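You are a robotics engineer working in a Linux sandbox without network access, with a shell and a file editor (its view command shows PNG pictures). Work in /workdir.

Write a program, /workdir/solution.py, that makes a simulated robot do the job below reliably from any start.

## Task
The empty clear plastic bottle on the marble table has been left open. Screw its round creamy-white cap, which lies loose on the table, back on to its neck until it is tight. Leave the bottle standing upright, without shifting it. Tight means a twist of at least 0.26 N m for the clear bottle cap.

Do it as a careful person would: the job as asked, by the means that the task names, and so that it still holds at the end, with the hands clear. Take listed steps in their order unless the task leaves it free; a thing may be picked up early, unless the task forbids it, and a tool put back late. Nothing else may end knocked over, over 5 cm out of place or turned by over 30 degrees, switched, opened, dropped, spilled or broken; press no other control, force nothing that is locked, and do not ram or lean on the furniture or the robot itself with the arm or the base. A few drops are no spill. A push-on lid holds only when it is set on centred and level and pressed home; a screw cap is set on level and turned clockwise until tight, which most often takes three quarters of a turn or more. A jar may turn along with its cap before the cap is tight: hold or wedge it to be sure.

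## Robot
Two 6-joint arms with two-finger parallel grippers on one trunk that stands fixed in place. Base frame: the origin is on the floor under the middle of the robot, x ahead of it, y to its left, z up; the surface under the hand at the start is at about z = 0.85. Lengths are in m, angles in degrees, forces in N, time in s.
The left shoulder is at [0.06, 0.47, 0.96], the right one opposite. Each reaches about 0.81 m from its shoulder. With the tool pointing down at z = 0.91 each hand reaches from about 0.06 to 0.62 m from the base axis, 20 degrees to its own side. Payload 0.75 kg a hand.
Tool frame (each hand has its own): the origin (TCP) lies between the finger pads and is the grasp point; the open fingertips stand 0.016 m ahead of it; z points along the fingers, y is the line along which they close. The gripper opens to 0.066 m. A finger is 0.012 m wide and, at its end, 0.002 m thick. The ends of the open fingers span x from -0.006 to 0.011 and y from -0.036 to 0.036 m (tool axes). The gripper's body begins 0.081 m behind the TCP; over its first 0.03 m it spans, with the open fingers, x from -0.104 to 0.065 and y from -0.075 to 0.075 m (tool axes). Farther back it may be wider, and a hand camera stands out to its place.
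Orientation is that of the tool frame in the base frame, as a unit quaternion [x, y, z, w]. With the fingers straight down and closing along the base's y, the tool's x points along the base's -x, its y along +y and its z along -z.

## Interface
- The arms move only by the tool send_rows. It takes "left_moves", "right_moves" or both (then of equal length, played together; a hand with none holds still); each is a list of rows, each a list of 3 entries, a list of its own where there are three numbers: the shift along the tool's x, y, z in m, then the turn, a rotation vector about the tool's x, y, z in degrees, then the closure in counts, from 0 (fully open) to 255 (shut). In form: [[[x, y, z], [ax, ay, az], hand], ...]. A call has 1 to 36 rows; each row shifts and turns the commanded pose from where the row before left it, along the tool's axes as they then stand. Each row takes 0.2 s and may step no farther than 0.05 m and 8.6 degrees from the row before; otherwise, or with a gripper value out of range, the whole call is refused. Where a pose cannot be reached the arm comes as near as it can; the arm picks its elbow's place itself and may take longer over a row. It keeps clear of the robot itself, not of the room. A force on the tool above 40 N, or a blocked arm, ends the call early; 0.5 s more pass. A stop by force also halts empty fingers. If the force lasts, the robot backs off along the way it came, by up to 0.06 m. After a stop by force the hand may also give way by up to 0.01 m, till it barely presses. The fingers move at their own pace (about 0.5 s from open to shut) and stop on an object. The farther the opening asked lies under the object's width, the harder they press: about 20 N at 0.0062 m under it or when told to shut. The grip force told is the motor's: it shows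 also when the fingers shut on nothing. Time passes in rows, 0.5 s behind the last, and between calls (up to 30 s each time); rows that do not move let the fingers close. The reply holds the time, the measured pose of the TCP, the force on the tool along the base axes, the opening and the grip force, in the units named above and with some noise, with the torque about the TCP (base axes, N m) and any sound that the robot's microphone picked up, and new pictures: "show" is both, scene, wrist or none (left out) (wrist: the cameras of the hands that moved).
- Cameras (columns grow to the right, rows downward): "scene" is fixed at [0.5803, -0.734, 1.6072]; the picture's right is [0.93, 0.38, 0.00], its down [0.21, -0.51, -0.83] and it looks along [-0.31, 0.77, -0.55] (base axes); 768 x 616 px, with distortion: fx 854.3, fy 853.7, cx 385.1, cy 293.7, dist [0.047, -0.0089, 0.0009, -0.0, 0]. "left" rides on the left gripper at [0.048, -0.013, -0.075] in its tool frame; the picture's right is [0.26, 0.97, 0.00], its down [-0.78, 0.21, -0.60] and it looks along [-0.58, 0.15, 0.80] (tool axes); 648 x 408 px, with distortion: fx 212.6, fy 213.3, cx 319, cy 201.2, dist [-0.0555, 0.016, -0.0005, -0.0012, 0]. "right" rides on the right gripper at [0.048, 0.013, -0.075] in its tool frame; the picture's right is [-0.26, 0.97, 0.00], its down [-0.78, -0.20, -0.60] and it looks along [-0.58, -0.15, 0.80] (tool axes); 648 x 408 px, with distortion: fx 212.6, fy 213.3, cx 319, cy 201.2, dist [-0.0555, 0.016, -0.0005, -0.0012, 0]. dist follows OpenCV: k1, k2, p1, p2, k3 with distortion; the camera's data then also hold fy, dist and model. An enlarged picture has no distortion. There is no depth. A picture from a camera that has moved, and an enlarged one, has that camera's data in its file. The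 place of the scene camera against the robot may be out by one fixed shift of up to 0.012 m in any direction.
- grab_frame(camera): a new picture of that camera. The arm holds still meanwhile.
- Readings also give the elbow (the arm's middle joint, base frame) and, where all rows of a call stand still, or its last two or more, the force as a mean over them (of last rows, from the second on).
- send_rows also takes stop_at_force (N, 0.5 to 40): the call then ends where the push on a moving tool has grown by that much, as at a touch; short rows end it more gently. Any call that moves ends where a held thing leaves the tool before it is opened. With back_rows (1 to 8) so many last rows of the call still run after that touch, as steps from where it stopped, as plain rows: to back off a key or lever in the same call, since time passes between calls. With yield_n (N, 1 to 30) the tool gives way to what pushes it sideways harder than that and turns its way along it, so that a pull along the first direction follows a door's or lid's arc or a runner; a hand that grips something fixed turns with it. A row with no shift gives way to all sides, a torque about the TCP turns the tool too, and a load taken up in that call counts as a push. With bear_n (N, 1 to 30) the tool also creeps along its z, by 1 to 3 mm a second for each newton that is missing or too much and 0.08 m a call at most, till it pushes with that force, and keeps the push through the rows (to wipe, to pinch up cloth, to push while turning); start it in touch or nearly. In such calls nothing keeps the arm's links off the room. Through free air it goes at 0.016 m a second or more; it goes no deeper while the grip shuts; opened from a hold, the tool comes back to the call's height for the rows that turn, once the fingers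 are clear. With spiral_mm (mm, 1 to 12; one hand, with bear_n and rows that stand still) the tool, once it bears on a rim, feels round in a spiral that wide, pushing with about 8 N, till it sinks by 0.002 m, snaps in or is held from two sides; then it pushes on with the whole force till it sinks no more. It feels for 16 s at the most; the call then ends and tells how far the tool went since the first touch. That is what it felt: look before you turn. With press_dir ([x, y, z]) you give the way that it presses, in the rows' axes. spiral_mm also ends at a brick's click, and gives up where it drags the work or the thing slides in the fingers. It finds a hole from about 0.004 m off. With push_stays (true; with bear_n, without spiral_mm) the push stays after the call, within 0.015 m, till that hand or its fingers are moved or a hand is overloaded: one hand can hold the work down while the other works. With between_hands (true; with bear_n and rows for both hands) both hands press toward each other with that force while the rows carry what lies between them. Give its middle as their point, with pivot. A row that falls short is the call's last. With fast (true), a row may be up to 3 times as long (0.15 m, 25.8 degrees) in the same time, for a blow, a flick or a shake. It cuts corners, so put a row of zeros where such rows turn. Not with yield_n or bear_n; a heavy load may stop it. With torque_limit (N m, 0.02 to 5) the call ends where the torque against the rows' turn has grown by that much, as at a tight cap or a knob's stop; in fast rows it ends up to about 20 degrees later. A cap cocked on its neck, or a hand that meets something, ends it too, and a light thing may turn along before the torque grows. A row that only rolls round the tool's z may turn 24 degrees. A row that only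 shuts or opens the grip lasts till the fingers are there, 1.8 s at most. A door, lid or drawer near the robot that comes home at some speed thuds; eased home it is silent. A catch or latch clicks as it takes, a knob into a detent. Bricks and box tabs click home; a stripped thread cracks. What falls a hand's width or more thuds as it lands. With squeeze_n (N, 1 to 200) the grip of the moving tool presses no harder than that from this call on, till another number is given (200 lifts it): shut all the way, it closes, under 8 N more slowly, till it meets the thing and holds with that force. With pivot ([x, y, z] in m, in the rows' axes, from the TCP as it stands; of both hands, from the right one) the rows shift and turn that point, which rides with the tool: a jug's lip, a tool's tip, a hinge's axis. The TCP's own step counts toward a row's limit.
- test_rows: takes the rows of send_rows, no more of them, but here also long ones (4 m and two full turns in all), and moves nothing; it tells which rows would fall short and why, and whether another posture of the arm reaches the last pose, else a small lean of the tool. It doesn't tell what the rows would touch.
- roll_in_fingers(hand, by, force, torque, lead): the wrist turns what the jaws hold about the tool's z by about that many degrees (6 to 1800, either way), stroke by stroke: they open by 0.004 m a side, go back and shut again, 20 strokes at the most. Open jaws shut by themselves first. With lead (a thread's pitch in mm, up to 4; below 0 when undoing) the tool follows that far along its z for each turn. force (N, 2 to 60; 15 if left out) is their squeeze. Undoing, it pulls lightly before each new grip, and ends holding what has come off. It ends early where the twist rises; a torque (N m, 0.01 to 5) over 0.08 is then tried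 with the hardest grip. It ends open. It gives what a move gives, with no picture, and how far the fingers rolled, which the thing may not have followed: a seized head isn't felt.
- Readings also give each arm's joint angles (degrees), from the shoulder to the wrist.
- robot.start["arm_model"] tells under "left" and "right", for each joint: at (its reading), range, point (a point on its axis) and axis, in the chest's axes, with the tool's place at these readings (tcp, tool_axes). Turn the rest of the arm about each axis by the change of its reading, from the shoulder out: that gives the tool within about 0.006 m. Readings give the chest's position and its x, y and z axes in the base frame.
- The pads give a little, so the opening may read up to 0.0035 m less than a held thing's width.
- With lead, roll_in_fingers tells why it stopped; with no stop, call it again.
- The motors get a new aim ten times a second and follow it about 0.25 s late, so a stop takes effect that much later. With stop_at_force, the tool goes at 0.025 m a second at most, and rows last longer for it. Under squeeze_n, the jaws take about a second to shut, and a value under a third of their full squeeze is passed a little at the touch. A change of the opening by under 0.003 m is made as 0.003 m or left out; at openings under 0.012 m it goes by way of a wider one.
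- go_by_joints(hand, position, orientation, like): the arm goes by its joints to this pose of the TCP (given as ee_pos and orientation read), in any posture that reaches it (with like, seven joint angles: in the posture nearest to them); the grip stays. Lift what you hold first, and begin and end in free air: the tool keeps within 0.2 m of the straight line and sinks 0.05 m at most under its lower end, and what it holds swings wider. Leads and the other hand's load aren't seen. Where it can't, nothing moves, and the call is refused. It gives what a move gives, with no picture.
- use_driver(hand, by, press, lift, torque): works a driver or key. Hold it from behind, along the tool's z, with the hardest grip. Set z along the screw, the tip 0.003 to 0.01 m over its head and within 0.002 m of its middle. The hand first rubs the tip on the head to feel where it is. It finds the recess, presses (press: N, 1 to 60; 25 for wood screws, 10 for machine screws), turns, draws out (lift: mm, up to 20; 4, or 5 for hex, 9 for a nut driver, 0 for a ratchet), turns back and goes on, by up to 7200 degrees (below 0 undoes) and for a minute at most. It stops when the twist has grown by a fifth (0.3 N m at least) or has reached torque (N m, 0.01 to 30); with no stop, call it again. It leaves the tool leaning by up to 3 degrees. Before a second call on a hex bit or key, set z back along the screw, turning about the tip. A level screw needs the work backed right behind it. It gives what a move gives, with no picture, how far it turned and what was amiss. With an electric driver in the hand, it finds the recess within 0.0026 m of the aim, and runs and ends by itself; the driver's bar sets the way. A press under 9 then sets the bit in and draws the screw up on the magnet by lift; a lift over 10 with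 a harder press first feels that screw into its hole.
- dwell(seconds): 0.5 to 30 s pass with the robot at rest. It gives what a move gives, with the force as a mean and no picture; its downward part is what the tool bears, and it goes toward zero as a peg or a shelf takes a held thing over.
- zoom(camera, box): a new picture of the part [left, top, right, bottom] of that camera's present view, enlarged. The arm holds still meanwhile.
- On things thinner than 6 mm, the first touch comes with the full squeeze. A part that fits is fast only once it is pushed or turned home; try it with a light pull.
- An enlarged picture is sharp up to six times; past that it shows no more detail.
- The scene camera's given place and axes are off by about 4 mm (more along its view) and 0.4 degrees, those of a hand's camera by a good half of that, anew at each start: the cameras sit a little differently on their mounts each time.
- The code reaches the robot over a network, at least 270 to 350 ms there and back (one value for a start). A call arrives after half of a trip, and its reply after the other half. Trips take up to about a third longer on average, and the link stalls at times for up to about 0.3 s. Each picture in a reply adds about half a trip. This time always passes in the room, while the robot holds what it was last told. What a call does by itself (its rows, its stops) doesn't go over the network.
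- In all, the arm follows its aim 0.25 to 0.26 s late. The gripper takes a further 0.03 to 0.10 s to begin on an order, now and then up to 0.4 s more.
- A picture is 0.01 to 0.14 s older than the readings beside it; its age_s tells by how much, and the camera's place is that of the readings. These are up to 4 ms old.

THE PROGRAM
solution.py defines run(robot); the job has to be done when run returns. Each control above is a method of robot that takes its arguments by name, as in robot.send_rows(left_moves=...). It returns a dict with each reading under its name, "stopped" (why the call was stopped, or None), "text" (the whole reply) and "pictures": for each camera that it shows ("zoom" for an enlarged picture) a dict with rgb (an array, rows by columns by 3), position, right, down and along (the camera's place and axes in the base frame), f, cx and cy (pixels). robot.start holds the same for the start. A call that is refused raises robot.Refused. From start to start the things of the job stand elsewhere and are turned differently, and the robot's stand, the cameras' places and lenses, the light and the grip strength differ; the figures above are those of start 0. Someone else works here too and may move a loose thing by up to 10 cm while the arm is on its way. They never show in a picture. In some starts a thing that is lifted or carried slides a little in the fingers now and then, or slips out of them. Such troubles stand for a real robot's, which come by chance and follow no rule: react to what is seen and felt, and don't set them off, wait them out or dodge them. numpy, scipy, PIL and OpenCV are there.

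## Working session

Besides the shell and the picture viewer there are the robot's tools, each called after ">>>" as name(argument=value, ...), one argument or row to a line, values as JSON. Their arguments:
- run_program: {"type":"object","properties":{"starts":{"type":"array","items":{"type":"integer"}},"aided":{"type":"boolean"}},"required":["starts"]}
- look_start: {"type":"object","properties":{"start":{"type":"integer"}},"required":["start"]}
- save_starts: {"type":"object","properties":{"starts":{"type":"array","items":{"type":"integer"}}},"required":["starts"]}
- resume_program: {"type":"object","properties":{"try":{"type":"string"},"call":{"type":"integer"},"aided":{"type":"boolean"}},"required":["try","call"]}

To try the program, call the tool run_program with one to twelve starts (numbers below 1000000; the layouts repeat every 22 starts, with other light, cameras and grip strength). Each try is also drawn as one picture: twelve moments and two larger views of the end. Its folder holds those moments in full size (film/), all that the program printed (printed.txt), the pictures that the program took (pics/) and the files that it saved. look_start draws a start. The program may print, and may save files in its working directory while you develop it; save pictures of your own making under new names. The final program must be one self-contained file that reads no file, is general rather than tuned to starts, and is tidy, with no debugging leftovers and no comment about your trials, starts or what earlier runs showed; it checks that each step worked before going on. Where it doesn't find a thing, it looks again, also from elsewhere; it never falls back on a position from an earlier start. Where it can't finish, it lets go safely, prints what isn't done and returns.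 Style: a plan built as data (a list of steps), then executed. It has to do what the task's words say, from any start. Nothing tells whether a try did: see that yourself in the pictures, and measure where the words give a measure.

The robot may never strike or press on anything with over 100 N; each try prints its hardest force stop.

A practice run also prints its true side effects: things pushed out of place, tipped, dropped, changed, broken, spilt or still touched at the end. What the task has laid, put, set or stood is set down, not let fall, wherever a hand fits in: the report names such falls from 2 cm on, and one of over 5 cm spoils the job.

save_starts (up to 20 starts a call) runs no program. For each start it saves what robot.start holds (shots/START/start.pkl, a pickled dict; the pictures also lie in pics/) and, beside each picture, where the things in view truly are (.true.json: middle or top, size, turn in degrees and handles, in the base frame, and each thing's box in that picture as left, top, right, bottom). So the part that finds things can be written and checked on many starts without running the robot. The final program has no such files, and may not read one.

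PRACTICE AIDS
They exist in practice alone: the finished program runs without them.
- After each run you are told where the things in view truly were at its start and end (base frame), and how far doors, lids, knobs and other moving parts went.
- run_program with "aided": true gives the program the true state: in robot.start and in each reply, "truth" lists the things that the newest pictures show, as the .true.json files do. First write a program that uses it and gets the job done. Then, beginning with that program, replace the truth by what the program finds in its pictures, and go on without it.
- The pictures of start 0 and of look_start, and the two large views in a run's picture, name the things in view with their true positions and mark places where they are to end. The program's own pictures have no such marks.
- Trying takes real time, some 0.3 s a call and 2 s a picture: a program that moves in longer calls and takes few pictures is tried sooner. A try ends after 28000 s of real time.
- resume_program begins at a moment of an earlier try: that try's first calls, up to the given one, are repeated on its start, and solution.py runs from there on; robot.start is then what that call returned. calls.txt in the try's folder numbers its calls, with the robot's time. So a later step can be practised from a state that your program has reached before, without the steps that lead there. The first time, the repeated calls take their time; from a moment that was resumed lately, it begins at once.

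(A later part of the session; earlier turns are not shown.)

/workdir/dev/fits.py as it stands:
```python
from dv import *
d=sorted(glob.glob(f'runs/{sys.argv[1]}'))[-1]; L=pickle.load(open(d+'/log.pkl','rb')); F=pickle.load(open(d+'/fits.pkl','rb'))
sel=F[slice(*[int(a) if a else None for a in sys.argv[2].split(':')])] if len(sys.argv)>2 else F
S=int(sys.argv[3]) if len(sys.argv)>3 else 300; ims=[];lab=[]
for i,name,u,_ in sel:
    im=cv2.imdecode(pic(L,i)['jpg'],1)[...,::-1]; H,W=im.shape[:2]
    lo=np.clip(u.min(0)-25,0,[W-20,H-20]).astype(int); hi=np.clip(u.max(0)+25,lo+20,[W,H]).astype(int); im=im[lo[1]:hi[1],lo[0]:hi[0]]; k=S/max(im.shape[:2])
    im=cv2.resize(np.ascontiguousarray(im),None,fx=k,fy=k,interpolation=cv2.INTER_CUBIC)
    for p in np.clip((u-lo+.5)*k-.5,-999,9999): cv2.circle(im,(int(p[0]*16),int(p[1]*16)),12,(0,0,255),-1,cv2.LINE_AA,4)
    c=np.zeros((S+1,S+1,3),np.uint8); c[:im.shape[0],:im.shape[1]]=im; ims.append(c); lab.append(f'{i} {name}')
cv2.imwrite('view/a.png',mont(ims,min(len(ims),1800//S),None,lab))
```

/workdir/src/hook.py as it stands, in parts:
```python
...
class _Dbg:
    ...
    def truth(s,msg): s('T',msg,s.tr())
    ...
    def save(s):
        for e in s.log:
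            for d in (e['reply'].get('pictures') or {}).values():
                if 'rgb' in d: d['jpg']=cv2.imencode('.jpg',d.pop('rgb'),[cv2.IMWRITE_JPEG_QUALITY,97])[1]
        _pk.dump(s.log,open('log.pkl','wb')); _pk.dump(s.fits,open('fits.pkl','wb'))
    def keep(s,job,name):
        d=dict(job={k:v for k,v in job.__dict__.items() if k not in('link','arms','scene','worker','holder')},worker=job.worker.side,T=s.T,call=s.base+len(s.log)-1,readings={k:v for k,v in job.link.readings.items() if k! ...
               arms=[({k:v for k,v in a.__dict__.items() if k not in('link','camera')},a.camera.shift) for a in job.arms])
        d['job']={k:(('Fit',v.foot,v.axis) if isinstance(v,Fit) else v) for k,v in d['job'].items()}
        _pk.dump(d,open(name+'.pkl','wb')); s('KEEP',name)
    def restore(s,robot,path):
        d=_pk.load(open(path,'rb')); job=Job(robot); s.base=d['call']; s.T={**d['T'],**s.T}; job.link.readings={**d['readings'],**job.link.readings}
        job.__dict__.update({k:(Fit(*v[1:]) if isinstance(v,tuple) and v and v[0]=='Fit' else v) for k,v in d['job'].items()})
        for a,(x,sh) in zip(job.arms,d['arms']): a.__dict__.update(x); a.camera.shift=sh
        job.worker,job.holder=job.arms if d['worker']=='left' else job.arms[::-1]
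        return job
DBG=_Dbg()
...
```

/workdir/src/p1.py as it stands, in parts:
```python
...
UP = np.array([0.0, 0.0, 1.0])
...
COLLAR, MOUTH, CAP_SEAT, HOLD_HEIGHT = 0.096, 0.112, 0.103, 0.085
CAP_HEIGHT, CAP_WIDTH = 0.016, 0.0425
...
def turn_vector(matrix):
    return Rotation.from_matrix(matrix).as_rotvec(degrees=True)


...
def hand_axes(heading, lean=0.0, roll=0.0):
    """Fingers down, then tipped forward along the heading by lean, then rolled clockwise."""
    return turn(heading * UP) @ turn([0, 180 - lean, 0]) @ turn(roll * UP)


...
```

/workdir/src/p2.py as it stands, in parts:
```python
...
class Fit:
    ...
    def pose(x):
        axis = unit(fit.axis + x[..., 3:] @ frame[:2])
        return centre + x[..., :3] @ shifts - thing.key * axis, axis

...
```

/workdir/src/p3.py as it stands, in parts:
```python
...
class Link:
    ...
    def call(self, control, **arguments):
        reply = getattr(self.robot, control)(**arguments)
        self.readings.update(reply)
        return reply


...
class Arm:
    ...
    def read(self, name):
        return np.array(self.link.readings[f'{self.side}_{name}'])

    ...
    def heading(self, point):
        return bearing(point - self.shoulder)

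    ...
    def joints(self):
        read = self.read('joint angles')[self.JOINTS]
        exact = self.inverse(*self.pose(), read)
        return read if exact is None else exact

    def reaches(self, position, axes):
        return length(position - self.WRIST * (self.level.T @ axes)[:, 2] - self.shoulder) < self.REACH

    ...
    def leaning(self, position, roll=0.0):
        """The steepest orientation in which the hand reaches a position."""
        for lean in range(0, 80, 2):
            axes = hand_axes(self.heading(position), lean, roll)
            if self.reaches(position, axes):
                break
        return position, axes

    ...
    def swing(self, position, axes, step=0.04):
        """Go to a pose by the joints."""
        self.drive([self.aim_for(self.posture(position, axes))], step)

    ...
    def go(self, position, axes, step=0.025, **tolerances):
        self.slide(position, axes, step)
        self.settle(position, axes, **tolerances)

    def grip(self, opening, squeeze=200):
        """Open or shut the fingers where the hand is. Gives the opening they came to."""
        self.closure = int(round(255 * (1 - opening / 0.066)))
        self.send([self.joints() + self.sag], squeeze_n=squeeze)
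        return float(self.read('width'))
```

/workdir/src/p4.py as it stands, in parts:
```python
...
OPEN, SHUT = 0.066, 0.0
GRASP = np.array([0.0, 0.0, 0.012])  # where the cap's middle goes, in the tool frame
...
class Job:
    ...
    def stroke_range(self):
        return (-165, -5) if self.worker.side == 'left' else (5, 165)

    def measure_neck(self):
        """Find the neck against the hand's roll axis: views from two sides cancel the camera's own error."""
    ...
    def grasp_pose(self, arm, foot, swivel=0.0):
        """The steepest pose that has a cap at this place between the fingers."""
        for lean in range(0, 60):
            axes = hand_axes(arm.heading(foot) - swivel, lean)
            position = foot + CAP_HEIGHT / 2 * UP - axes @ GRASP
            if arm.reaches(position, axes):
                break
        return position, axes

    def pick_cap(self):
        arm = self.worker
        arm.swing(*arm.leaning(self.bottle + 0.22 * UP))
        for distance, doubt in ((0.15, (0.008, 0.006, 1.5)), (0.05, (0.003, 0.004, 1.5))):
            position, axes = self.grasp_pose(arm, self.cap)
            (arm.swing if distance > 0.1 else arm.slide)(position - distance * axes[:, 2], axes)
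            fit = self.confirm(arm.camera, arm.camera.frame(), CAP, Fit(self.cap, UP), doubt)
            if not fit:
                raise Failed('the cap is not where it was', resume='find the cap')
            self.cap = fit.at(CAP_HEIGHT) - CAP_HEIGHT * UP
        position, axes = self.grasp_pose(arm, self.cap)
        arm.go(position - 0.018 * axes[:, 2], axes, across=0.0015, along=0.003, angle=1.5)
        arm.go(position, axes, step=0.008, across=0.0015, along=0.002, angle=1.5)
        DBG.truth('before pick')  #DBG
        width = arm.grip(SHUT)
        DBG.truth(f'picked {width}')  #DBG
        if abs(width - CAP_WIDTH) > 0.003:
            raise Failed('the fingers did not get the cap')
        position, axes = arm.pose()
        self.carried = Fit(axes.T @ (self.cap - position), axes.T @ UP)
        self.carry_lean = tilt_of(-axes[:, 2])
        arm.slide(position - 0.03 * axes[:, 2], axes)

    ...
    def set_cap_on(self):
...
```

View /workdir/view/a.png

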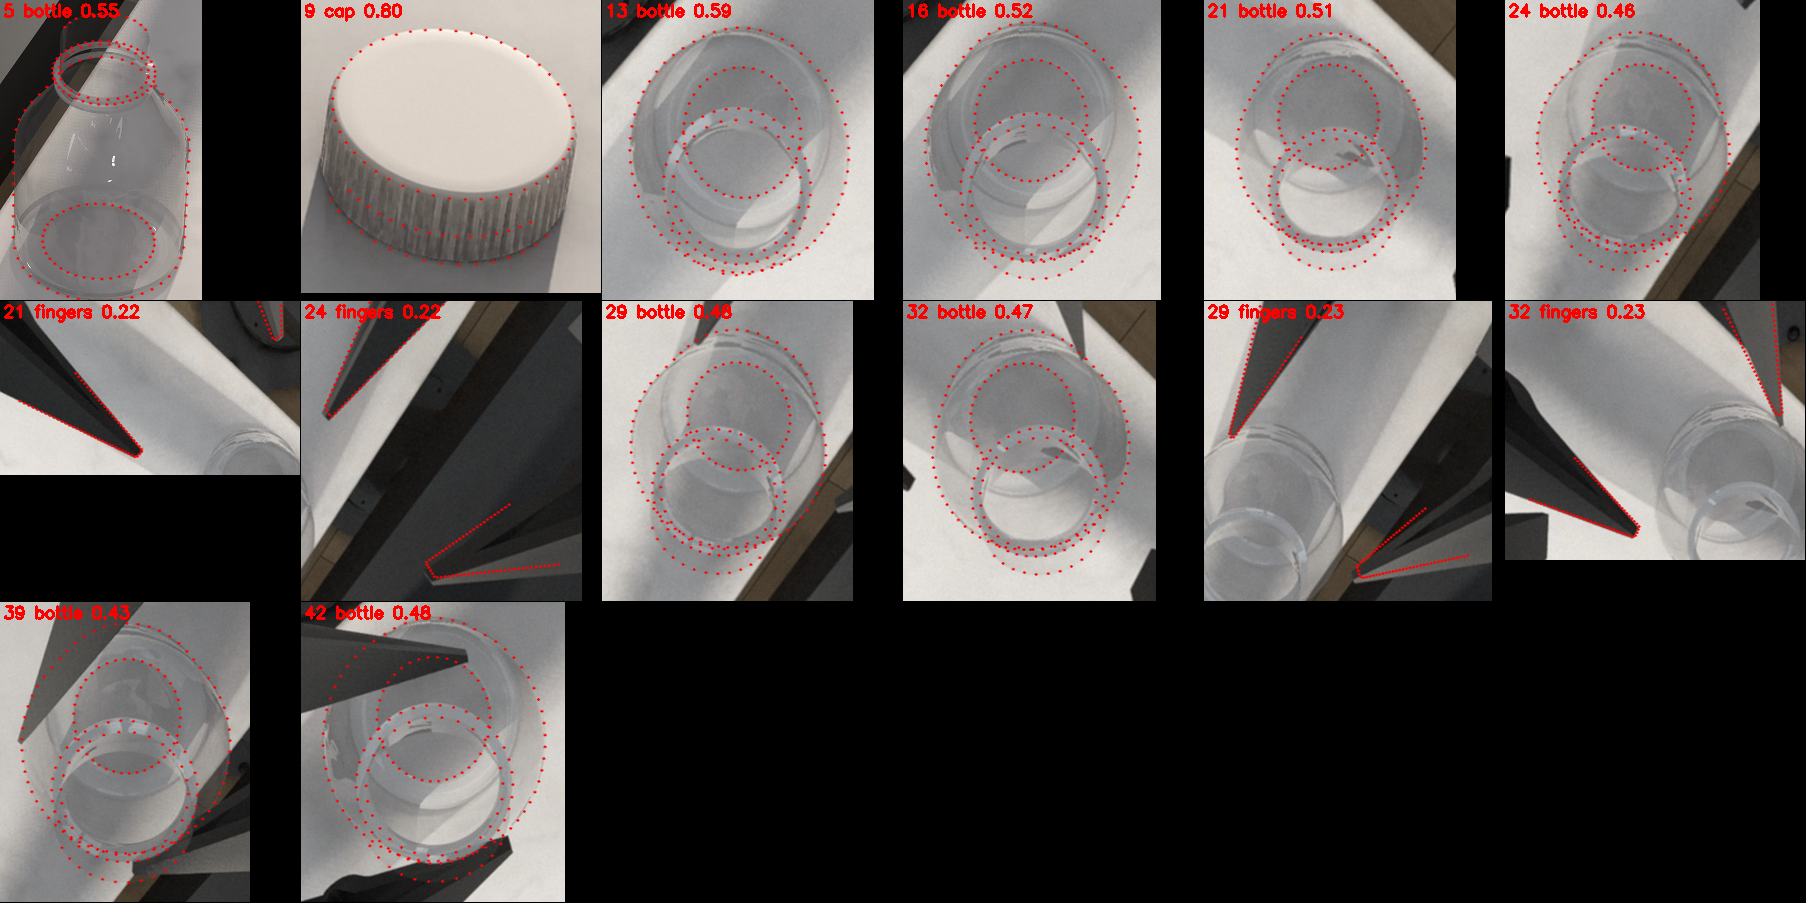

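```bash
cd /workdir && python - <<'EOF'
s=open('src/p4.py').read()
s=s.replace("""            position, axes = self.grasp_pose(arm, self.cap)
            (arm.swing if distance > 0.1 else arm.slide)(position - distance * axes[:, 2], axes)
""","""            position, axes = self.grasp_pose(arm, self.cap)
            arm.swing(*arm.leaning(position - distance * axes[:, 2]))
""")
s=s.replace("""            if arm.reaches(position, axes):
                break
        return position, axes

    def pick_cap""","""            if arm.reaches(position - 0.03 * axes[:, 2], axes):
                break
        return position, axes

    def pick_cap""")
open('src/p4.py','w').write(s)
EOF
cat > src/x2.py <<'EOF'
def run(robot):
    job=DBG.restore(robot,'/workdir/runs/014_start0/measure_neck.pkl')
    try:
        for name in 'pick_cap set_cap_on'.split():
            DBG('==',name,job.link.readings['time_s']); getattr(job,name)(); DBG.keep(job,name)
    except Failed as e: DBG('FAILED',e); print('FAILED',e)
    finally: DBG.save()
EOF
dev/mk x2; tail -5 runs/014_start0/calls.txt | cut -c1-200
```

```text
861 solution.py
39 52.5 s zoom
40 58.5 s send_rows
41 58.8 s grab_frame
42 59.3 s zoom
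43 61.1 s send_rows
```

>>> resume_program(
  try="014_start0",
  call=42,
  aided=true,
)

```text
start 0: the program ran to its end; ended at 96 s after 25 calls; force stops 0; side effects: clear bottle is still touched; picture: runs/015_start0/film.png
truly, at the start (base frame, m): clear bottle middle [0.27, 0.092, 0.906], turned -170.0 degrees; clear bottle cap middle [0.47, 0.06, 0.858], turned -90.0 degrees; scale tare button middle [0.544, 0.115, 0.869], slid to -0.0 (shut 0.0, open 0.002); steel plate middle [0.583, -0.153, 0.864], turned -90.0 degrees; steel plate middle [0.583, -0.152, 0.86], turned -90.0 degrees; clean paper cup middle [0.55, 0.35, 0.892], turned -80.0 degrees; clean paper cup middle [0.54, 0.445, 0.892], turned -125.0 degrees; mint-stained paper cup middle [0.544, -0.316, 0.892], turned -90.0 degrees; scale middle [0.63, 0.17, 0.859], turned -90.0 degrees
truly, at the end (base frame, m): clear bottle middle [0.271, 0.094, 0.906], turned -169.0 degrees; clear bottle cap middle [0.271, 0.094, 0.96], turned -106.0 degrees; scale tare button middle [0.544, 0.115, 0.869], slid to -0.0 (shut 0.0, open 0.002); scale middle [0.63, 0.17, 0.859], turned -90.0 degrees; clean paper cup middle [0.55, 0.35, 0.892], turned -80.0 degrees; steel plate middle [0.583, -0.153, 0.864], turned -90.0 degrees; steel plate middle [0.583, -0.152, 0.86], turned -90.0 degrees; clean paper cup middle [0.54, 0.445, 0.892], turned -125.0 degrees
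truly, parts that move: scale tare button slides from 0 (shut) to 2 (open) mm: -0 at the start, -0 to -0 on the way, -0 at the end
```

```bash
cd /workdir && dev/lg 015; python dev/fits.py 015_start0
```

```text
runs/015_start0
[42] == pick_cap 59.3
[46] fit cap left 0.84 [0.4719 0.0629 0.8541] [ 1.3 -0.5] [2.1 2.8 4.1]
[49] fit cap left 0.81 [0.4704 0.0607 0.8539] [1.3 0.6] [0.6 0.8 3.9]
[50] settle left [-0.6 0.1 -0.9] [-0.1 -0.2 0. ] [-0.2 -1.3 1.3 0. -1.1 -0.1]
[51] settle left [0.3 0.1 2.1] [-0.1 0.3 -0.1] [-0.2 -1.3 1. -0. -0.9 -0.1]
[52] settle left [ 0.3 0. -0.4] [ 0.1 -0.1 -0.1] [-0.2 -1.2 1.5 -0. -1.2 -0.1]
[52] T before pick tle[0.27, 0.094, 0.906] y-169.0 t0 cap[0.47, 0.06, 0.858] y-90.0 t0
[53] T picked 0.0422 tle[0.27, 0.094, 0.906] y-169.0 t0 cap[0.471, 0.06, 0.858] y-90.0 t0
[54] KEEP pick_cap
[54] == set_cap_on 74.2
[56] fit cap left 0.52 [0.4702 0.0609 0.8792] [3. 1.] [0.6 0.1 2.2]
[60] fit cap left 0.41 [0.2723 0.0964 0.9954] [4.6 4. ] [-0. -0.1 2.4]
[61] settle left [-2.2 2.3 0.6] [-0.1 0.1 -0. ] [-0.1 -0.4 0.3 0.1 -0.4 -0.3]
[62] settle left [0.5 1.3 0.1] [ 0.2 0.1 -0.2] [-0.3 -0.5 0.4 0.3 -0.4 -0.3]
[63] settle left [-0.4 -0.4 0.1] [-0.1 -0.3 -0.2] [-0.2 -0.5 0.4 0.1 -0.7 -0. ]
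[63] T hover tle[0.27, 0.094, 0.906] y-169.0 t0 cap[0.271, 0.094, 0.976] y-106.0 t0
[64] T down 0.1104523596701723 tle[0.27, 0.094, 0.906] y-169.0 t0 cap[0.272, 0.092, 0.969] y-106.0 t3
[65] # send_rows stopped in row 10 (left hand): it sank and bears again, or is held from two sides; the commanded pose is now the measured one ['the left tool went since the first touch: [-0.0005, 0.0008, -0.0076]']
[65] T spiral 0.10275295947184615 tle[0.271, 0.094, 0.906] y-169.0 t0 cap[0.271, 0.093, 0.961] y-106.0 t5
[66] T released tle[0.271, 0.094, 0.906] y-169.0 t0 cap[0.271, 0.094, 0.96] y-106.0 t0
[67] T lifted tle[0.271, 0.094, 0.906] y-169.0 t0 cap[0.271, 0.094, 0.96] y-106.0 t0
[67] KEEP set_cap_on
```

View /workdir/view/a.png

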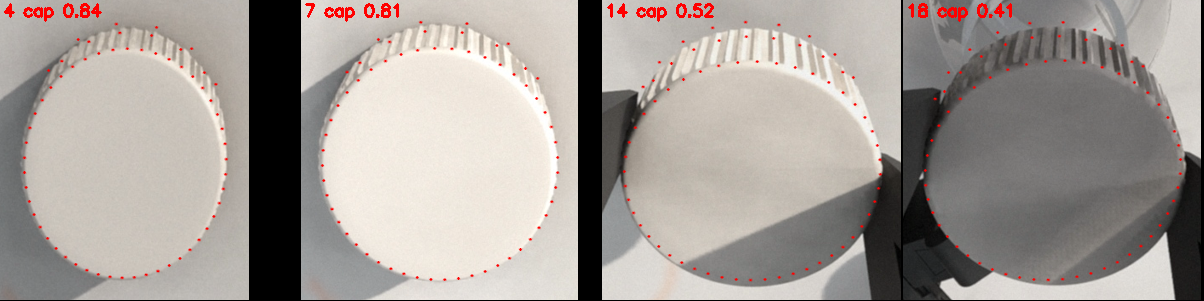

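```bash
cd /workdir && cat > src/x3.py <<'EOF'
def run(robot):
    job=DBG.restore(robot,'/workdir/runs/015_start0/set_cap_on.pkl')
    arm=job.worker; side=arm.side
    try:
        first,last=job.stroke_range()
        h=arm.heading(job.bottle)
        z=CAP_SEAT+CAP_HEIGHT/2+GRASP[2]-0.001
        for stroke in range(4):
            axes=hand_axes(h,0,first)
            arm.go(job.bottle+(z+(0.02 if stroke==0 else 0))*UP,axes)
            arm.go(job.bottle+z*UP,axes,step=0.008,along=0.001)
            DBG.truth('before grip')
            w=arm.grip(SHUT); DBG.truth(f'grip {w}')
            p0,R0=arm.pose()
            for k in range(8):
                r=job.link.call('send_rows',**{side+'_moves':[[[0,0,0],[0,0,10],255]]*2+[[[0,0,0],[0,0,0],255]]*2},bear_n=4,torque_limit=0.4)
                p,R=arm.pose()
                DBG.truth(f"{k} q6 {arm.read('joint angles')[6]} dp {((p-p0)*1000).round(1)} rot {turn_vector(R0.T@R).round(1)} F {arm.read('contact_force')} T {arm.read('wrist_torque')} HT {job.holder.read('wrist_torque')}")
                if r['stopped']: break
            arm.aim=arm.joints()+arm.sag
            z+=(p-p0)[2]
            arm.grip(0.056); DBG.truth('open')
            if r['stopped']: break
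    except Failed as e: DBG('FAILED',e); print('FAILED',e)
    finally: DBG.save()
EOF
dev/mk x3
```

```text
879 solution.py
```

>>> resume_program(
  try="015_start0",
  call=67,
  aided=true,
)

```text
start 0: the program ran to its end; ended at 173 s after 47 calls; force stops 0; side effects: clear bottle is still touched; picture: runs/016_start0/film.png
truly, at the start (base frame, m): clear bottle middle [0.27, 0.092, 0.906], turned -170.0 degrees; clear bottle cap middle [0.47, 0.06, 0.858], turned -90.0 degrees; scale tare button middle [0.544, 0.115, 0.869], slid to -0.0 (shut 0.0, open 0.002); steel plate middle [0.583, -0.153, 0.864], turned -90.0 degrees; steel plate middle [0.583, -0.152, 0.86], turned -90.0 degrees; clean paper cup middle [0.55, 0.35, 0.892], turned -80.0 degrees; clean paper cup middle [0.54, 0.445, 0.892], turned -125.0 degrees; mint-stained paper cup middle [0.544, -0.316, 0.892], turned -90.0 degrees; scale middle [0.63, 0.17, 0.859], turned -90.0 degrees
truly, at the end (base frame, m): clear bottle middle [0.272, 0.096, 0.906], turned -175.0 degrees; clear bottle cap middle [0.272, 0.096, 0.957], turned -20.0 degrees; scale tare button middle [0.544, 0.115, 0.869], slid to -0.0 (shut 0.0, open 0.002); scale middle [0.63, 0.17, 0.859], turned -90.0 degrees; clean paper cup middle [0.55, 0.35, 0.892], turned -80.0 degrees; steel plate middle [0.583, -0.153, 0.864], turned -90.0 degrees; steel plate middle [0.583, -0.152, 0.86], turned -90.0 degrees; clean paper cup middle [0.54, 0.445, 0.892], turned -125.0 degrees
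truly, parts that move: scale tare button slides from 0 (shut) to 2 (open) mm: -0 at the start, -0 to -0 on the way, -0 at the end
```

```bash
cd /workdir && dev/lg 016
```

```text
runs/016_start0
[68] settle left [3.2 0.1 4.3] [-0.1 -0.4 0.2] [-0.1 -0.5 0.1 0.3 -0.1 -0. ]
[69] settle left [1.3 0.3 1.7] [-0. -0.1 0.2] [-0. -0.1 -0. 0.3 -0.1 -0.1]
[70] settle left [-0.2 0.7 -0. ] [-0. -0.1 -0.2] [ 0. -0.1 -0. 0.3 -0.1 0.2]
[71] settle left [-0.1 -0.5 0.5] [-0. -0.3 0.3] [ 0. 0.1 -0.2 0.3 0.2 -0.1]
[71] T before grip tle[0.271, 0.094, 0.906] y-169.0 t0 cap[0.271, 0.094, 0.96] y-106.0 t0
[72] T grip 0.0429 tle[0.27, 0.094, 0.906] y-169.0 t0 cap[0.27, 0.094, 0.96] y-106.0 t0
[73] T 0 q6 145.5 dp [-0.2 -0.1 -0.3] rot [-0. 0.4 19.6] F [ 4.8 -6.3 11.9] T [0.54 0.45 0.05] HT [-0.39 0.03 -0.04] tle[0.27, 0.094, 0.906] y-169.0 t0 cap[0.27, 0.094, 0.96] y-126.0 t0
[74] T 1 q6 125.3 dp [-0.2 -0.4 -0.8] rot [-0.1 0.6 39.7] F [ 4.6 -7.5 16.5] T [0.61 0.45 0.06] HT [-0.15 -0.04 0.06] tle[0.271, 0.094, 0.906] y-169.0 t0 cap[0.271, 0.094, 0.96] y-146.0 t0
[75] T 2 q6 105.4 dp [-0.6 -0.1 -1. ] rot [ 0. 0.6 59.5] F [-4.9 11.7 -0.3] T [-0.34 -0.08 0.1 ] HT [-0.27 0.08 -0.08] tle[0.271, 0.094, 0.906] y-169.0 t0 cap[0.271, 0.094, 0.959] y-166.0 t0
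[76] T 3 q6 85.7 dp [-0.2 0.1 -1.4] rot [ 0.3 0.7 79.3] F [ 3.6 -2.9 14.8] T [0.55 0.39 0.07] HT [-0.36 0.08 -0.02] tle[0.271, 0.094, 0.906] y-169.0 t0 cap[0.271, 0.094, 0.959] y175.0 t0
[77] T 4 q6 65.4 dp [-0.3 0.2 -1.6] rot [ 0.4 0.5 99.7] F [-1.3 3.7 11.6] T [0.69 0.2 0.04] HT [-0.37 0.03 -0.02] tle[0.271, 0.094, 0.906] y-169.0 t0 cap[0.271, 0.094, 0.959] y154.0 t0
[78] T 5 q6 45.5 dp [ 0. 0.4 -1.8] rot [ 0.7 0.3 119.6] F [-1.8 5.9 5. ] T [-0.32 -0.08 0.09] HT [-0.06 -0.05 0.02] tle[0.272, 0.094, 0.906] y-169.0 t0 cap[0.272, 0.093, 0.959] y134.0 t0
[79] T 6 q6 25.3 dp [ 0.8 0.1 -2.2] rot [ 0.9 0.2 139.7] F [ 3. -1.1 20.6] T [0.57 0.4 0.04] HT [-0.22 0.05 -0.03] tle[0.272, 0.093, 0.906] y-169.0 t0 cap[0.272, 0.093, 0.959] y114.0 t1
[80] T 7 q6 5.6 dp [ 0.9 0.3 -2.3] rot [ 1.2 0.1 159.5] F [1.2 2.2 8.4] T [-0.05 0.22 0.03] HT [ 0.13 -0.05 -0.13] tle[0.272, 0.093, 0.906] y-169.0 t1 cap[0.272, 0.093, 0.958] y95.0 t1
[81] T open tle[0.272, 0.093, 0.906] y-169.0 t0 cap[0.272, 0.093, 0.958] y95.0 t0
[82] settle left [-0.5 -1.5 -5.1] [ 0.4 0.4 -0.2] [-0.3 -1.2 -0.1 0.3 0.3 0.6]
[83] settle left [ 0.2 -0.5 -1.1] [0.2 0.2 0.2] [-0.3 -1.3 -0.1 0.1 0.3 0.5]
[84] settle left [ 0.5 -0.3 -0.7] [0.1 0.1 0.2] [-0.3 -1.3 -0.1 0.1 0.3 0.4]
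[85] settle left [-0.7 0.6 -0.5] [-0.2 -0.3 -0.2] [-0.3 -1.3 -0.1 0.1 0.5 0.5]
[86] settle left [ 0.5 0.6 -0.5] [-0. 0.1 0.2] [-0.3 -1.3 -0.1 0.1 0.4 0.4]
[87] settle left [ 0.5 0.4 -0.5] [-0. 0.1 0. ] [-0.3 -1.3 -0.1 0.2 0.4 0.4]
[88] settle left [-0.2 -0.1 -0.7] [ 0.1 -0.2 0. ] [-0.2 -1.3 -0.1 0.2 0.5 0.4]
[88] T before grip tle[0.272, 0.094, 0.906] y-169.0 t0 cap[0.272, 0.094, 0.958] y95.0 t0
[89] T grip 0.0429 tle[0.272, 0.094, 0.906] y-169.0 t0 cap[0.272, 0.094, 0.958] y95.0 t0
[90] T 0 q6 145.0 dp [-0.1 -0.1 -0.4] rot [ 0.1 0.5 19.6] F [ 6.7 -10.2 13.3] T [0.58 0.46 0.06] HT [-0.16 -0.07 0.05] tle[0.272, 0.094, 0.906] y-169.0 t0 cap[0.272, 0.094, 0.958] y75.0 t0
[91] T 1 q6 125.0 dp [-0.1 0.1 -0.8] rot [ 0.2 0.6 39.7] F [ 6. -8.7 13.5] T [0.65 0.4 0.06] HT [-0.32 0.01 0.07] tle[0.272, 0.094, 0.906] y-169.0 t0 cap[0.272, 0.094, 0.958] y55.0 t0
[92] T 2 q6 104.9 dp [-0.2 0.3 -1.1] rot [ 0.3 0.7 59.7] F [ 5.4 -8.7 11.2] T [0.62 0.37 0.06] HT [ 0.09 -0.12 -0.02] tle[0.272, 0.094, 0.906] y-169.0 t0 cap[0.272, 0.094, 0.958] y35.0 t0
[93] T 3 q6 85.0 dp [-0.3 0.5 -1.3] rot [ 0.5 0.5 79.6] F [ 5.4 -9.4 13.9] T [0.71 0.39 0.08] HT [ 0.03 -0.08 0.01] tle[0.272, 0.094, 0.906] y-169.0 t0 cap[0.272, 0.094, 0.957] y15.0 t0
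[94] T 4 q6 66.4 dp [-0.1 0.7 -1.5] rot [ 0.8 0.5 98.3] F [ 5.8 -11.1 13.7] T [0.65 0.41 0.41] HT [ 0.12 -0.12 -0.2 ] tle[0.272, 0.094, 0.906] y-169.0 t0 cap[0.272, 0.094, 0.957] y-4.0 t0
[95] T 5 q6 46.5 dp [-0.2 0.9 -2.1] rot [ 0.8 0.3 118. ] F [-2. 5.8 4.6] T [-0.2 -0.15 0.42] HT [-0.05 0.01 -0.36] tle[0.272, 0.094, 0.906] y-169.0 t0 cap[0.272, 0.094, 0.957] y-17.0 t0
[96] T 6 q6 27.3 dp [ 0.1 1. -3.3] rot [ 1. 0.2 137.3] F [0. 0.1 7.7] T [-0.07 -0.35 0.67] HT [-0.33 0.09 -0.64] tle[0.273, 0.094, 0.906] y-170.0 t0 cap[0.273, 0.093, 0.957] y-18.0 t0
[97] T 7 q6 7.5 dp [ 0.1 1.5 -4.2] rot [ 1.3 -0.2 157.2] F [-2.5 3.4 7.7] T [ 0.03 -0.07 0.68] HT [-0.18 -0.11 -0.52] tle[0.274, 0.093, 0.906] y-171.0 t1 cap[0.274, 0.093, 0.957] y-18.0 t1
[98] T open tle[0.273, 0.093, 0.906] y-170.0 t0 cap[0.273, 0.093, 0.957] y-18.0 t0
[99] settle left [ 0.9 -1.3 -4.6] [0.3 0.7 0. ] [-0.3 -2.4 -0.1 0.2 0.3 3.1]
[100] settle left [-0.3 -1.1 -3.1] [0.3 0.3 0.2] [-0.3 -2.4 -0.1 0. 0.3 2.9]
[101] settle left [-0.8 -0.5 0.5] [-0. -0.3 -0.4] [-0.4 -2.7 -0.1 -0. 0.5 3.2]
[102] settle left [-0.6 0.6 0.9] [-0.2 -0.3 0. ] [-0.4 -2.7 -0.1 -0. 0.7 3.2]
[103] settle left [ 0.9 -0.2 0.7] [-0.1 0.1 0. ] [-0.4 -2.7 -0.1 0.1 0.6 3.2]
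[104] settle left [ 0.6 -0.5 0.9] [ 0. -0. 0.] [-0.4 -2.7 -0.1 0.1 0.5 3.2]
[105] settle left [ 0.5 -0.6 1.3] [ 0. -0. 0.] [-0.4 -2.7 -0.1 0.1 0.3 3.2]
[106] settle left [-1.7 0.5 1. ] [-0. -0.7 0.2] [-0.4 -2.7 -0.1 -0.1 0.7 3.2]
[108] settle left [0.3 0.3 1.4] [-0.2 -0.1 -0.1] [-0.4 -2.7 -0.1 0.1 0.9 3. ]
[109] settle left [-0.2 -0.5 1.1] [ 0.1 -0.1 0. ] [-0.4 -2.7 -0.1 -0. 0.9 3. ]
[110] settle left [ 0.8 0.2 -0.4] [-0.1 0.1 -0.1] [-0.4 -2.7 -0.3 0.1 0.9 3. ]
[111] settle left [ 0.5 -0.1 -0.6] [-0. 0.1 -0.1] [-0.4 -2.7 -0.3 0.2 0.8 3. ]
[111] T before grip tle[0.273, 0.094, 0.906] y-170.0 t0 cap[0.273, 0.094, 0.957] y-18.0 t0
[112] T grip 0.0422 tle[0.272, 0.094, 0.906] y-170.0 t0 cap[0.272, 0.094, 0.957] y-18.0 t0
[113] # send_rows stopped in row 3 (left hand): the torque grew by the amount asked; the commanded pose is now the measured one []
[113] T 0 q6 161.5 dp [ 0.6 1.4 -0.4] rot [ 0. -0.2 3.3] F [-0.6 2.6 0.2] T [-0.36 -0.19 -0.52] HT [-0.02 0.04 0.36] tle[0.273, 0.096, 0.906] y-175.0 t0 cap[0.273, 0.096, 0.957] y-20.0 t0
[114] T open tle[0.272, 0.096, 0.906] y-175.0 t0 cap[0.272, 0.096, 0.957] y-20.0 t0
```

```bash
cd /workdir && cat > src/x3.py <<'EOF'
TILT=0; PRE=-70
def run(robot):
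    job=DBG.restore(robot,'/workdir/runs/015_start0/set_cap_on.pkl')
    arm=job.worker; side=arm.side
    def tw(deg,n=1,**kw):
        r=job.link.call('send_rows',**{side+'_moves':[[[0,0,0],[0,0,deg],255]]*n+[[[0,0,0],[0,0,0],255]]*3},**kw)
        p,R=arm.pose()
        DBG.truth(f"q6 {arm.read('joint angles')[6]} dp {((p-p0)*1000).round(1)} Tz {arm.read('wrist_torque')[2]} HT {job.holder.read('wrist_torque')[2]}")
        return arm.read('wrist_torque')[2]
    try:
        first,last=job.stroke_range()
        h=arm.heading(job.bottle)
        z=CAP_SEAT+CAP_HEIGHT/2+GRASP[2]-0.001
        for stroke in range(4):
            axes=hand_axes(h,TILT,first-(PRE if stroke==0 else 0))
            c=job.bottle+(z-GRASP[2])*UP-axes@GRASP
            if stroke==0: arm.go(c+0.02*UP,axes)
            arm.go(c,axes,step=0.008,along=0.001)
            w=arm.grip(SHUT); DBG.truth(f'grip {w}')
            p0,R0=arm.pose()
            if stroke==0 and PRE:
                for k in range(2): tw(PRE/4,2,bear_n=4)
            t=0
            while arm.read('joint angles')[6]>10 and t<0.55:
                t=tw(*((10,2) if t<0.13 else (4,1)),bear_n=4)
            if t>=0.55:
                for k in range(8): tw(-3)
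                for k in range(8): tw(4)
            arm.aim=arm.joints()+arm.sag
            z+=(arm.pose()[0]-p0)[2]+0.0005
            arm.grip(0.056); DBG.truth('open')
            if t>=0.55: break
    except Failed as e: DBG('FAILED',e); print('FAILED',e)
    finally: DBG.save()
EOF
dev/mk x3
```

```text
888 solution.py
```

>>> resume_program(
  try="015_start0",
  call=67,
  aided=true,
)

```text
start 0: the program ran to its end; ended at 206 s after 65 calls; force stops 0; side effects: clear bottle is still touched; picture: runs/017_start0/film.png
truly, at the start (base frame, m): clear bottle middle [0.27, 0.092, 0.906], turned -170.0 degrees; clear bottle cap middle [0.47, 0.06, 0.858], turned -90.0 degrees; scale tare button middle [0.544, 0.115, 0.869], slid to -0.0 (shut 0.0, open 0.002); steel plate middle [0.583, -0.153, 0.864], turned -90.0 degrees; steel plate middle [0.583, -0.152, 0.86], turned -90.0 degrees; clean paper cup middle [0.55, 0.35, 0.892], turned -80.0 degrees; clean paper cup middle [0.54, 0.445, 0.892], turned -125.0 degrees; mint-stained paper cup middle [0.544, -0.316, 0.892], turned -90.0 degrees; scale middle [0.63, 0.17, 0.859], turned -90.0 degrees
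truly, at the end (base frame, m): clear bottle middle [0.272, 0.095, 0.906], turned -164.0 degrees; clear bottle cap middle [0.273, 0.095, 0.957], turned -12.0 degrees; scale tare button middle [0.544, 0.115, 0.869], slid to -0.0 (shut 0.0, open 0.002); scale middle [0.63, 0.17, 0.859], turned -90.0 degrees; clean paper cup middle [0.55, 0.35, 0.892], turned -80.0 degrees; steel plate middle [0.583, -0.153, 0.864], turned -90.0 degrees; steel plate middle [0.583, -0.152, 0.86], turned -90.0 degrees; clean paper cup middle [0.54, 0.445, 0.892], turned -125.0 degrees
truly, parts that move: scale tare button slides from 0 (shut) to 2 (open) mm: -0 at the start, -0 to -0 on the way, -0 at the end
```

```bash
cd /workdir && dev/lg 017 | grep -v settle
```

```text
runs/017_start0
[75] T grip 0.0429 tle[0.271, 0.094, 0.906] y-169.0 t0 cap[0.271, 0.094, 0.96] y-106.0 t0
[76] T q6 128.5 dp [ 0.4 -0.8 -0.6] Tz -0.38 HT 0.39 tle[0.271, 0.093, 0.906] y-167.0 t0 cap[0.271, 0.093, 0.96] y-101.0 t0
[77] T q6 163.8 dp [ 0.2 -6.1 -0.8] Tz -0.33 HT 0.13 tle[0.269, 0.096, 0.906] y-163.0 t1 cap[0.268, 0.097, 0.96] y-98.0 t1
[78] T q6 145.3 dp [-2.3 -6.8 -1.2] Tz 0.08 HT 0.06 tle[0.269, 0.096, 0.906] y-163.0 t0 cap[0.269, 0.096, 0.96] y-116.0 t0
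[79] T q6 125.4 dp [-5.2 -6.4 -1.7] Tz 0.07 HT -0.01 tle[0.269, 0.096, 0.906] y-163.0 t0 cap[0.269, 0.096, 0.96] y-136.0 t0
[80] T q6 105.3 dp [-6.9 -5.3 -1.9] Tz 0.16 HT 0.02 tle[0.27, 0.096, 0.906] y-164.0 t0 cap[0.27, 0.096, 0.96] y-156.0 t0
[81] T q6 101.4 dp [-6.9 -5.1 -2.1] Tz 0.14 HT -0.06 tle[0.27, 0.096, 0.906] y-164.0 t0 cap[0.271, 0.096, 0.959] y-160.0 t0
[82] T q6 97.2 dp [-7.2 -4.4 -1.8] Tz 0.16 HT -0.03 tle[0.271, 0.096, 0.906] y-164.0 t0 cap[0.271, 0.095, 0.96] y-164.0 t0
[83] T q6 93.5 dp [-7. -4.2 -2. ] Tz 0.18 HT 0.05 tle[0.271, 0.095, 0.906] y-164.0 t0 cap[0.272, 0.095, 0.959] y-168.0 t0
[84] T q6 89.6 dp [-7.1 -3.8 -2. ] Tz 0.13 HT 0.04 tle[0.272, 0.095, 0.906] y-164.0 t0 cap[0.272, 0.095, 0.959] y-172.0 t0
[85] T q6 85.4 dp [-7. -3.4 -2. ] Tz 0.17 HT -0.02 tle[0.272, 0.095, 0.906] y-164.0 t0 cap[0.273, 0.095, 0.959] y-176.0 t0
[86] T q6 81.4 dp [-6.7 -3.1 -2.1] Tz 0.15 HT 0.02 tle[0.273, 0.095, 0.906] y-164.0 t0 cap[0.273, 0.095, 0.959] y-180.0 t0
[87] T q6 77.6 dp [-6.5 -2.7 -2. ] Tz 0.11 HT -0.08 tle[0.274, 0.095, 0.906] y-164.0 t0 cap[0.274, 0.094, 0.959] y176.0 t0
[88] T q6 57.5 dp [-5.1 -0.3 -2.1] Tz 0.17 HT 0.01 tle[0.275, 0.094, 0.906] y-164.0 t1 cap[0.276, 0.093, 0.959] y156.0 t1
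[89] T q6 53.6 dp [-4.3 0. -2.1] Tz 0.15 HT -0.03 tle[0.276, 0.094, 0.906] y-164.0 t1 cap[0.277, 0.093, 0.959] y153.0 t1
[90] T q6 49.7 dp [-3.5 0.2 -2.2] Tz 0.16 HT -0.12 tle[0.277, 0.093, 0.906] y-165.0 t1 cap[0.277, 0.093, 0.959] y149.0 t1
[91] T q6 45.5 dp [-3. 0.8 -2.3] Tz 0.19 HT 0.01 tle[0.277, 0.093, 0.906] y-165.0 t1 cap[0.278, 0.092, 0.959] y144.0 t1
[92] T q6 41.4 dp [-2.1 1. -2.4] Tz 0.13 HT -0.14 tle[0.278, 0.093, 0.906] y-165.0 t1 cap[0.279, 0.092, 0.959] y140.0 t1
[93] T q6 37.7 dp [-1.6 1.4 -2.4] Tz 0.13 HT -0.12 tle[0.279, 0.093, 0.906] y-165.0 t1 cap[0.279, 0.092, 0.959] y137.0 t1
[94] T q6 33.3 dp [-0.7 1.7 -2.5] Tz 0.16 HT -0.08 tle[0.279, 0.092, 0.906] y-165.0 t1 cap[0.28, 0.091, 0.959] y133.0 t1
[95] T q6 29.4 dp [ 0. 2.4 -2.4] Tz 0.13 HT -0.18 tle[0.28, 0.092, 0.906] y-165.0 t1 cap[0.28, 0.091, 0.959] y129.0 t1
[96] T q6 25.6 dp [ 0.5 2.7 -2.5] Tz 0.17 HT -0.17 tle[0.28, 0.092, 0.906] y-165.0 t1 cap[0.28, 0.091, 0.959] y125.0 t1
[97] T q6 21.3 dp [ 1.1 3.2 -2.6] Tz 0.15 HT -0.06 tle[0.28, 0.092, 0.906] y-165.0 t1 cap[0.281, 0.091, 0.959] y121.0 t1
[98] T q6 17.4 dp [ 1.8 3.3 -2.6] Tz 0.19 HT -0.1 tle[0.281, 0.092, 0.906] y-165.0 t1 cap[0.281, 0.091, 0.959] y117.0 t1
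[99] T q6 13.6 dp [ 2.3 3.7 -2.7] Tz 0.13 HT -0.11 tle[0.281, 0.091, 0.906] y-165.0 t1 cap[0.281, 0.09, 0.959] y113.0 t1
[100] T q6 9.9 dp [ 2.8 4. -2.8] Tz 0.19 HT -0.09 tle[0.281, 0.091, 0.906] y-165.0 t1 cap[0.281, 0.09, 0.959] y109.0 t1
[101] T open tle[0.278, 0.092, 0.906] y-165.0 t0 cap[0.278, 0.092, 0.959] y110.0 t0
[104] T grip 0.0429 tle[0.274, 0.094, 0.906] y-164.0 t0 cap[0.274, 0.094, 0.959] y149.0 t0
[105] T q6 145.3 dp [ 0.1 0.2 -0.4] Tz 0.08 HT -0.08 tle[0.274, 0.094, 0.906] y-164.0 t0 cap[0.274, 0.094, 0.959] y129.0 t0
[106] T q6 125.4 dp [-0.4 0.3 -0.5] Tz 0.09 HT 0.0 tle[0.274, 0.094, 0.906] y-164.0 t0 cap[0.274, 0.094, 0.958] y109.0 t0
[107] T q6 105.5 dp [-0.3 0.3 -0.9] Tz 0.09 HT 0.0 tle[0.274, 0.094, 0.906] y-164.0 t0 cap[0.274, 0.094, 0.958] y89.0 t0
[108] T q6 85.4 dp [ 0.2 0.3 -1.4] Tz 0.1 HT -0.04 tle[0.274, 0.094, 0.906] y-164.0 t0 cap[0.274, 0.094, 0.958] y69.0 t0
[109] T q6 65.2 dp [ 0.1 0.1 -1.6] Tz 0.09 HT 0.0 tle[0.274, 0.094, 0.906] y-164.0 t0 cap[0.274, 0.094, 0.958] y49.0 t0
[110] T q6 45.2 dp [ 0.1 -0.1 -1.9] Tz 0.08 HT 0.01 tle[0.274, 0.094, 0.906] y-164.0 t0 cap[0.274, 0.094, 0.958] y29.0 t0
[111] T q6 25.6 dp [-0.2 -0.3 -2. ] Tz 0.22 HT -0.06 tle[0.273, 0.094, 0.906] y-164.0 t0 cap[0.273, 0.094, 0.957] y10.0 t0
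[112] T q6 22.0 dp [-0.2 -0.3 -2. ] Tz 0.3 HT -0.26 tle[0.273, 0.094, 0.906] y-164.0 t0 cap[0.273, 0.094, 0.957] y6.0 t0
[113] T q6 18.3 dp [-0.1 -0.4 -2.1] Tz 0.36 HT -0.33 tle[0.273, 0.094, 0.906] y-164.0 t0 cap[0.273, 0.094, 0.957] y2.0 t0
[114] T q6 14.6 dp [-0.2 -0.4 -2.1] Tz 0.49 HT -0.42 tle[0.273, 0.094, 0.906] y-164.0 t0 cap[0.273, 0.094, 0.957] y-1.0 t0
[115] T q6 10.9 dp [-0.3 -0.4 -2.2] Tz 0.55 HT -0.42 tle[0.273, 0.094, 0.906] y-164.0 t0 cap[0.273, 0.094, 0.957] y-5.0 t0
[116] T q6 11.2 dp [-0.4 -0.4 -2.2] Tz -0.12 HT 0.04 tle[0.273, 0.094, 0.906] y-164.0 t0 cap[0.273, 0.094, 0.957] y-5.0 t0
[117] T q6 12.5 dp [-0.5 -0.4 -2.3] Tz -0.53 HT 0.37 tle[0.273, 0.094, 0.906] y-164.0 t0 cap[0.273, 0.094, 0.957] y-4.0 t0
[118] T q6 16.0 dp [-0.5 -0.3 -2.3] Tz -0.5 HT 0.33 tle[0.273, 0.094, 0.906] y-164.0 t0 cap[0.273, 0.094, 0.957] y-1.0 t0
[119] T q6 18.9 dp [-0.6 -0.3 -2.2] Tz -0.41 HT 0.32 tle[0.273, 0.094, 0.906] y-164.0 t0 cap[0.273, 0.094, 0.957] y2.0 t0
[120] T q6 22.5 dp [-0.6 -0.2 -2.2] Tz -0.33 HT 0.26 tle[0.273, 0.094, 0.906] y-164.0 t0 cap[0.273, 0.094, 0.957] y6.0 t0
[121] T q6 25.6 dp [-0.6 -0.2 -2.2] Tz -0.28 HT 0.23 tle[0.273, 0.094, 0.906] y-164.0 t0 cap[0.273, 0.094, 0.957] y9.0 t0
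[122] T q6 28.8 dp [-0.5 -0.2 -2.2] Tz -0.2 HT 0.17 tle[0.273, 0.094, 0.906] y-164.0 t0 cap[0.273, 0.094, 0.957] y12.0 t0
[123] T q6 32.1 dp [-0.5 -0.1 -2.1] Tz -0.13 HT 0.1 tle[0.273, 0.094, 0.906] y-164.0 t0 cap[0.273, 0.094, 0.957] y15.0 t0
[124] T q6 29.4 dp [-0.7 -0.1 -2.1] Tz 0.15 HT -0.1 tle[0.273, 0.094, 0.906] y-164.0 t0 cap[0.273, 0.094, 0.957] y13.0 t0
[125] T q6 26.1 dp [-0.7 -0.1 -2.2] Tz 0.22 HT -0.11 tle[0.273, 0.095, 0.906] y-164.0 t0 cap[0.273, 0.094, 0.957] y9.0 t0
[126] T q6 22.5 dp [-0.7 -0.2 -2.1] Tz 0.39 HT -0.16 tle[0.273, 0.095, 0.906] y-164.0 t0 cap[0.273, 0.094, 0.957] y6.0 t0
[127] T q6 18.8 dp [-0.8 -0.3 -2.2] Tz 0.39 HT -0.25 tle[0.273, 0.095, 0.906] y-164.0 t0 cap[0.273, 0.094, 0.957] y2.0 t0
[128] T q6 15.0 dp [-0.9 -0.3 -2.2] Tz 0.47 HT -0.31 tle[0.273, 0.095, 0.906] y-164.0 t0 cap[0.272, 0.094, 0.957] y-2.0 t0
[129] T q6 11.3 dp [-0.9 -0.3 -2.2] Tz 0.56 HT -0.42 tle[0.273, 0.095, 0.906] y-164.0 t0 cap[0.272, 0.094, 0.957] y-5.0 t0
[130] T q6 7.0 dp [-1. -0.4 -2.3] Tz 0.55 HT -0.39 tle[0.272, 0.095, 0.906] y-164.0 t0 cap[0.272, 0.094, 0.957] y-10.0 t0
[131] T q6 2.9 dp [-1. -0.3 -2.4] Tz 0.46 HT -0.32 tle[0.273, 0.095, 0.906] y-164.0 t0 cap[0.273, 0.095, 0.957] y-12.0 t0
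[132] T open tle[0.272, 0.095, 0.906] y-164.0 t0 cap[0.273, 0.095, 0.957] y-12.0 t0
```

```bash
cd /workdir && cat > src/x3.py <<'EOF'
TILT=4
def run(robot):
    job=DBG.restore(robot,'/workdir/runs/015_start0/set_cap_on.pkl')
    arm=job.worker; side=arm.side
    def tw(deg,n=1,**kw):
        r=job.link.call('send_rows',**{side+'_moves':[[[0,0,0],[0,0,deg],255]]*n+[[[0,0,0],[0,0,0],255]]*3},**kw)
        p,R=arm.pose()
        DBG.truth(f"q6 {arm.read('joint angles')[6]} dp {((p-p0)*1000).round(1)} Tz {arm.read('wrist_torque')[2]} HT {job.holder.read('wrist_torque')[2]}")
        return arm.read('wrist_torque')[2]
    try:
        first,last=job.stroke_range()
        h=arm.heading(job.bottle)
        z=CAP_SEAT+CAP_HEIGHT/2+GRASP[2]-0.001
        for stroke in range(3):
            axes=hand_axes(h,TILT,first)
            c=job.bottle+(z-GRASP[2])*UP-axes@GRASP
            if stroke==0: arm.go(c+0.02*UP,axes)
            arm.go(c,axes,step=0.008,along=0.001)
            w=arm.grip(SHUT); DBG.truth(f'grip {w}')
            p0,R0=arm.pose()
            t=0
            while arm.read('joint angles')[6]>15 and t<0.45:
                t=tw(*((10,2) if t<0.2 else (8,1)),bear_n=4)
            arm.aim=arm.joints()+arm.sag
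            z+=(arm.pose()[0]-p0)[2]+0.0005
            arm.grip(0.056); DBG.truth('open')
            if t>=0.45: break
    except Failed as e: DBG('FAILED',e); print('FAILED',e)
    finally: DBG.save()
EOF
dev/mk x3
```

```text
883 solution.py
```

>>> resume_program(
  try="015_start0",
  call=67,
  aided=true,
)

```text
start 0: the program ran to its end; ended at 152 s after 32 calls; force stops 0; side effects: clear bottle is still touched; picture: runs/018_start0/film.png
truly, at the start (base frame, m): clear bottle middle [0.27, 0.092, 0.906], turned -170.0 degrees; clear bottle cap middle [0.47, 0.06, 0.858], turned -90.0 degrees; scale tare button middle [0.544, 0.115, 0.869], slid to -0.0 (shut 0.0, open 0.002); steel plate middle [0.583, -0.153, 0.864], turned -90.0 degrees; steel plate middle [0.583, -0.152, 0.86], turned -90.0 degrees; clean paper cup middle [0.55, 0.35, 0.892], turned -80.0 degrees; clean paper cup middle [0.54, 0.445, 0.892], turned -125.0 degrees; mint-stained paper cup middle [0.544, -0.316, 0.892], turned -90.0 degrees; scale middle [0.63, 0.17, 0.859], turned -90.0 degrees
truly, at the end (base frame, m): clear bottle middle [0.273, 0.093, 0.906], turned -169.0 degrees; clear bottle cap middle [0.273, 0.093, 0.957], turned -13.0 degrees; scale tare button middle [0.544, 0.115, 0.869], slid to -0.0 (shut 0.0, open 0.002); scale middle [0.63, 0.17, 0.859], turned -90.0 degrees; clean paper cup middle [0.55, 0.35, 0.892], turned -80.0 degrees; steel plate middle [0.583, -0.153, 0.864], turned -90.0 degrees; steel plate middle [0.583, -0.152, 0.86], turned -90.0 degrees; clean paper cup middle [0.54, 0.445, 0.892], turned -125.0 degrees
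truly, parts that move: scale tare button slides from 0 (shut) to 2 (open) mm: -0 at the start, -0 to -0 on the way, -0 at the end
```

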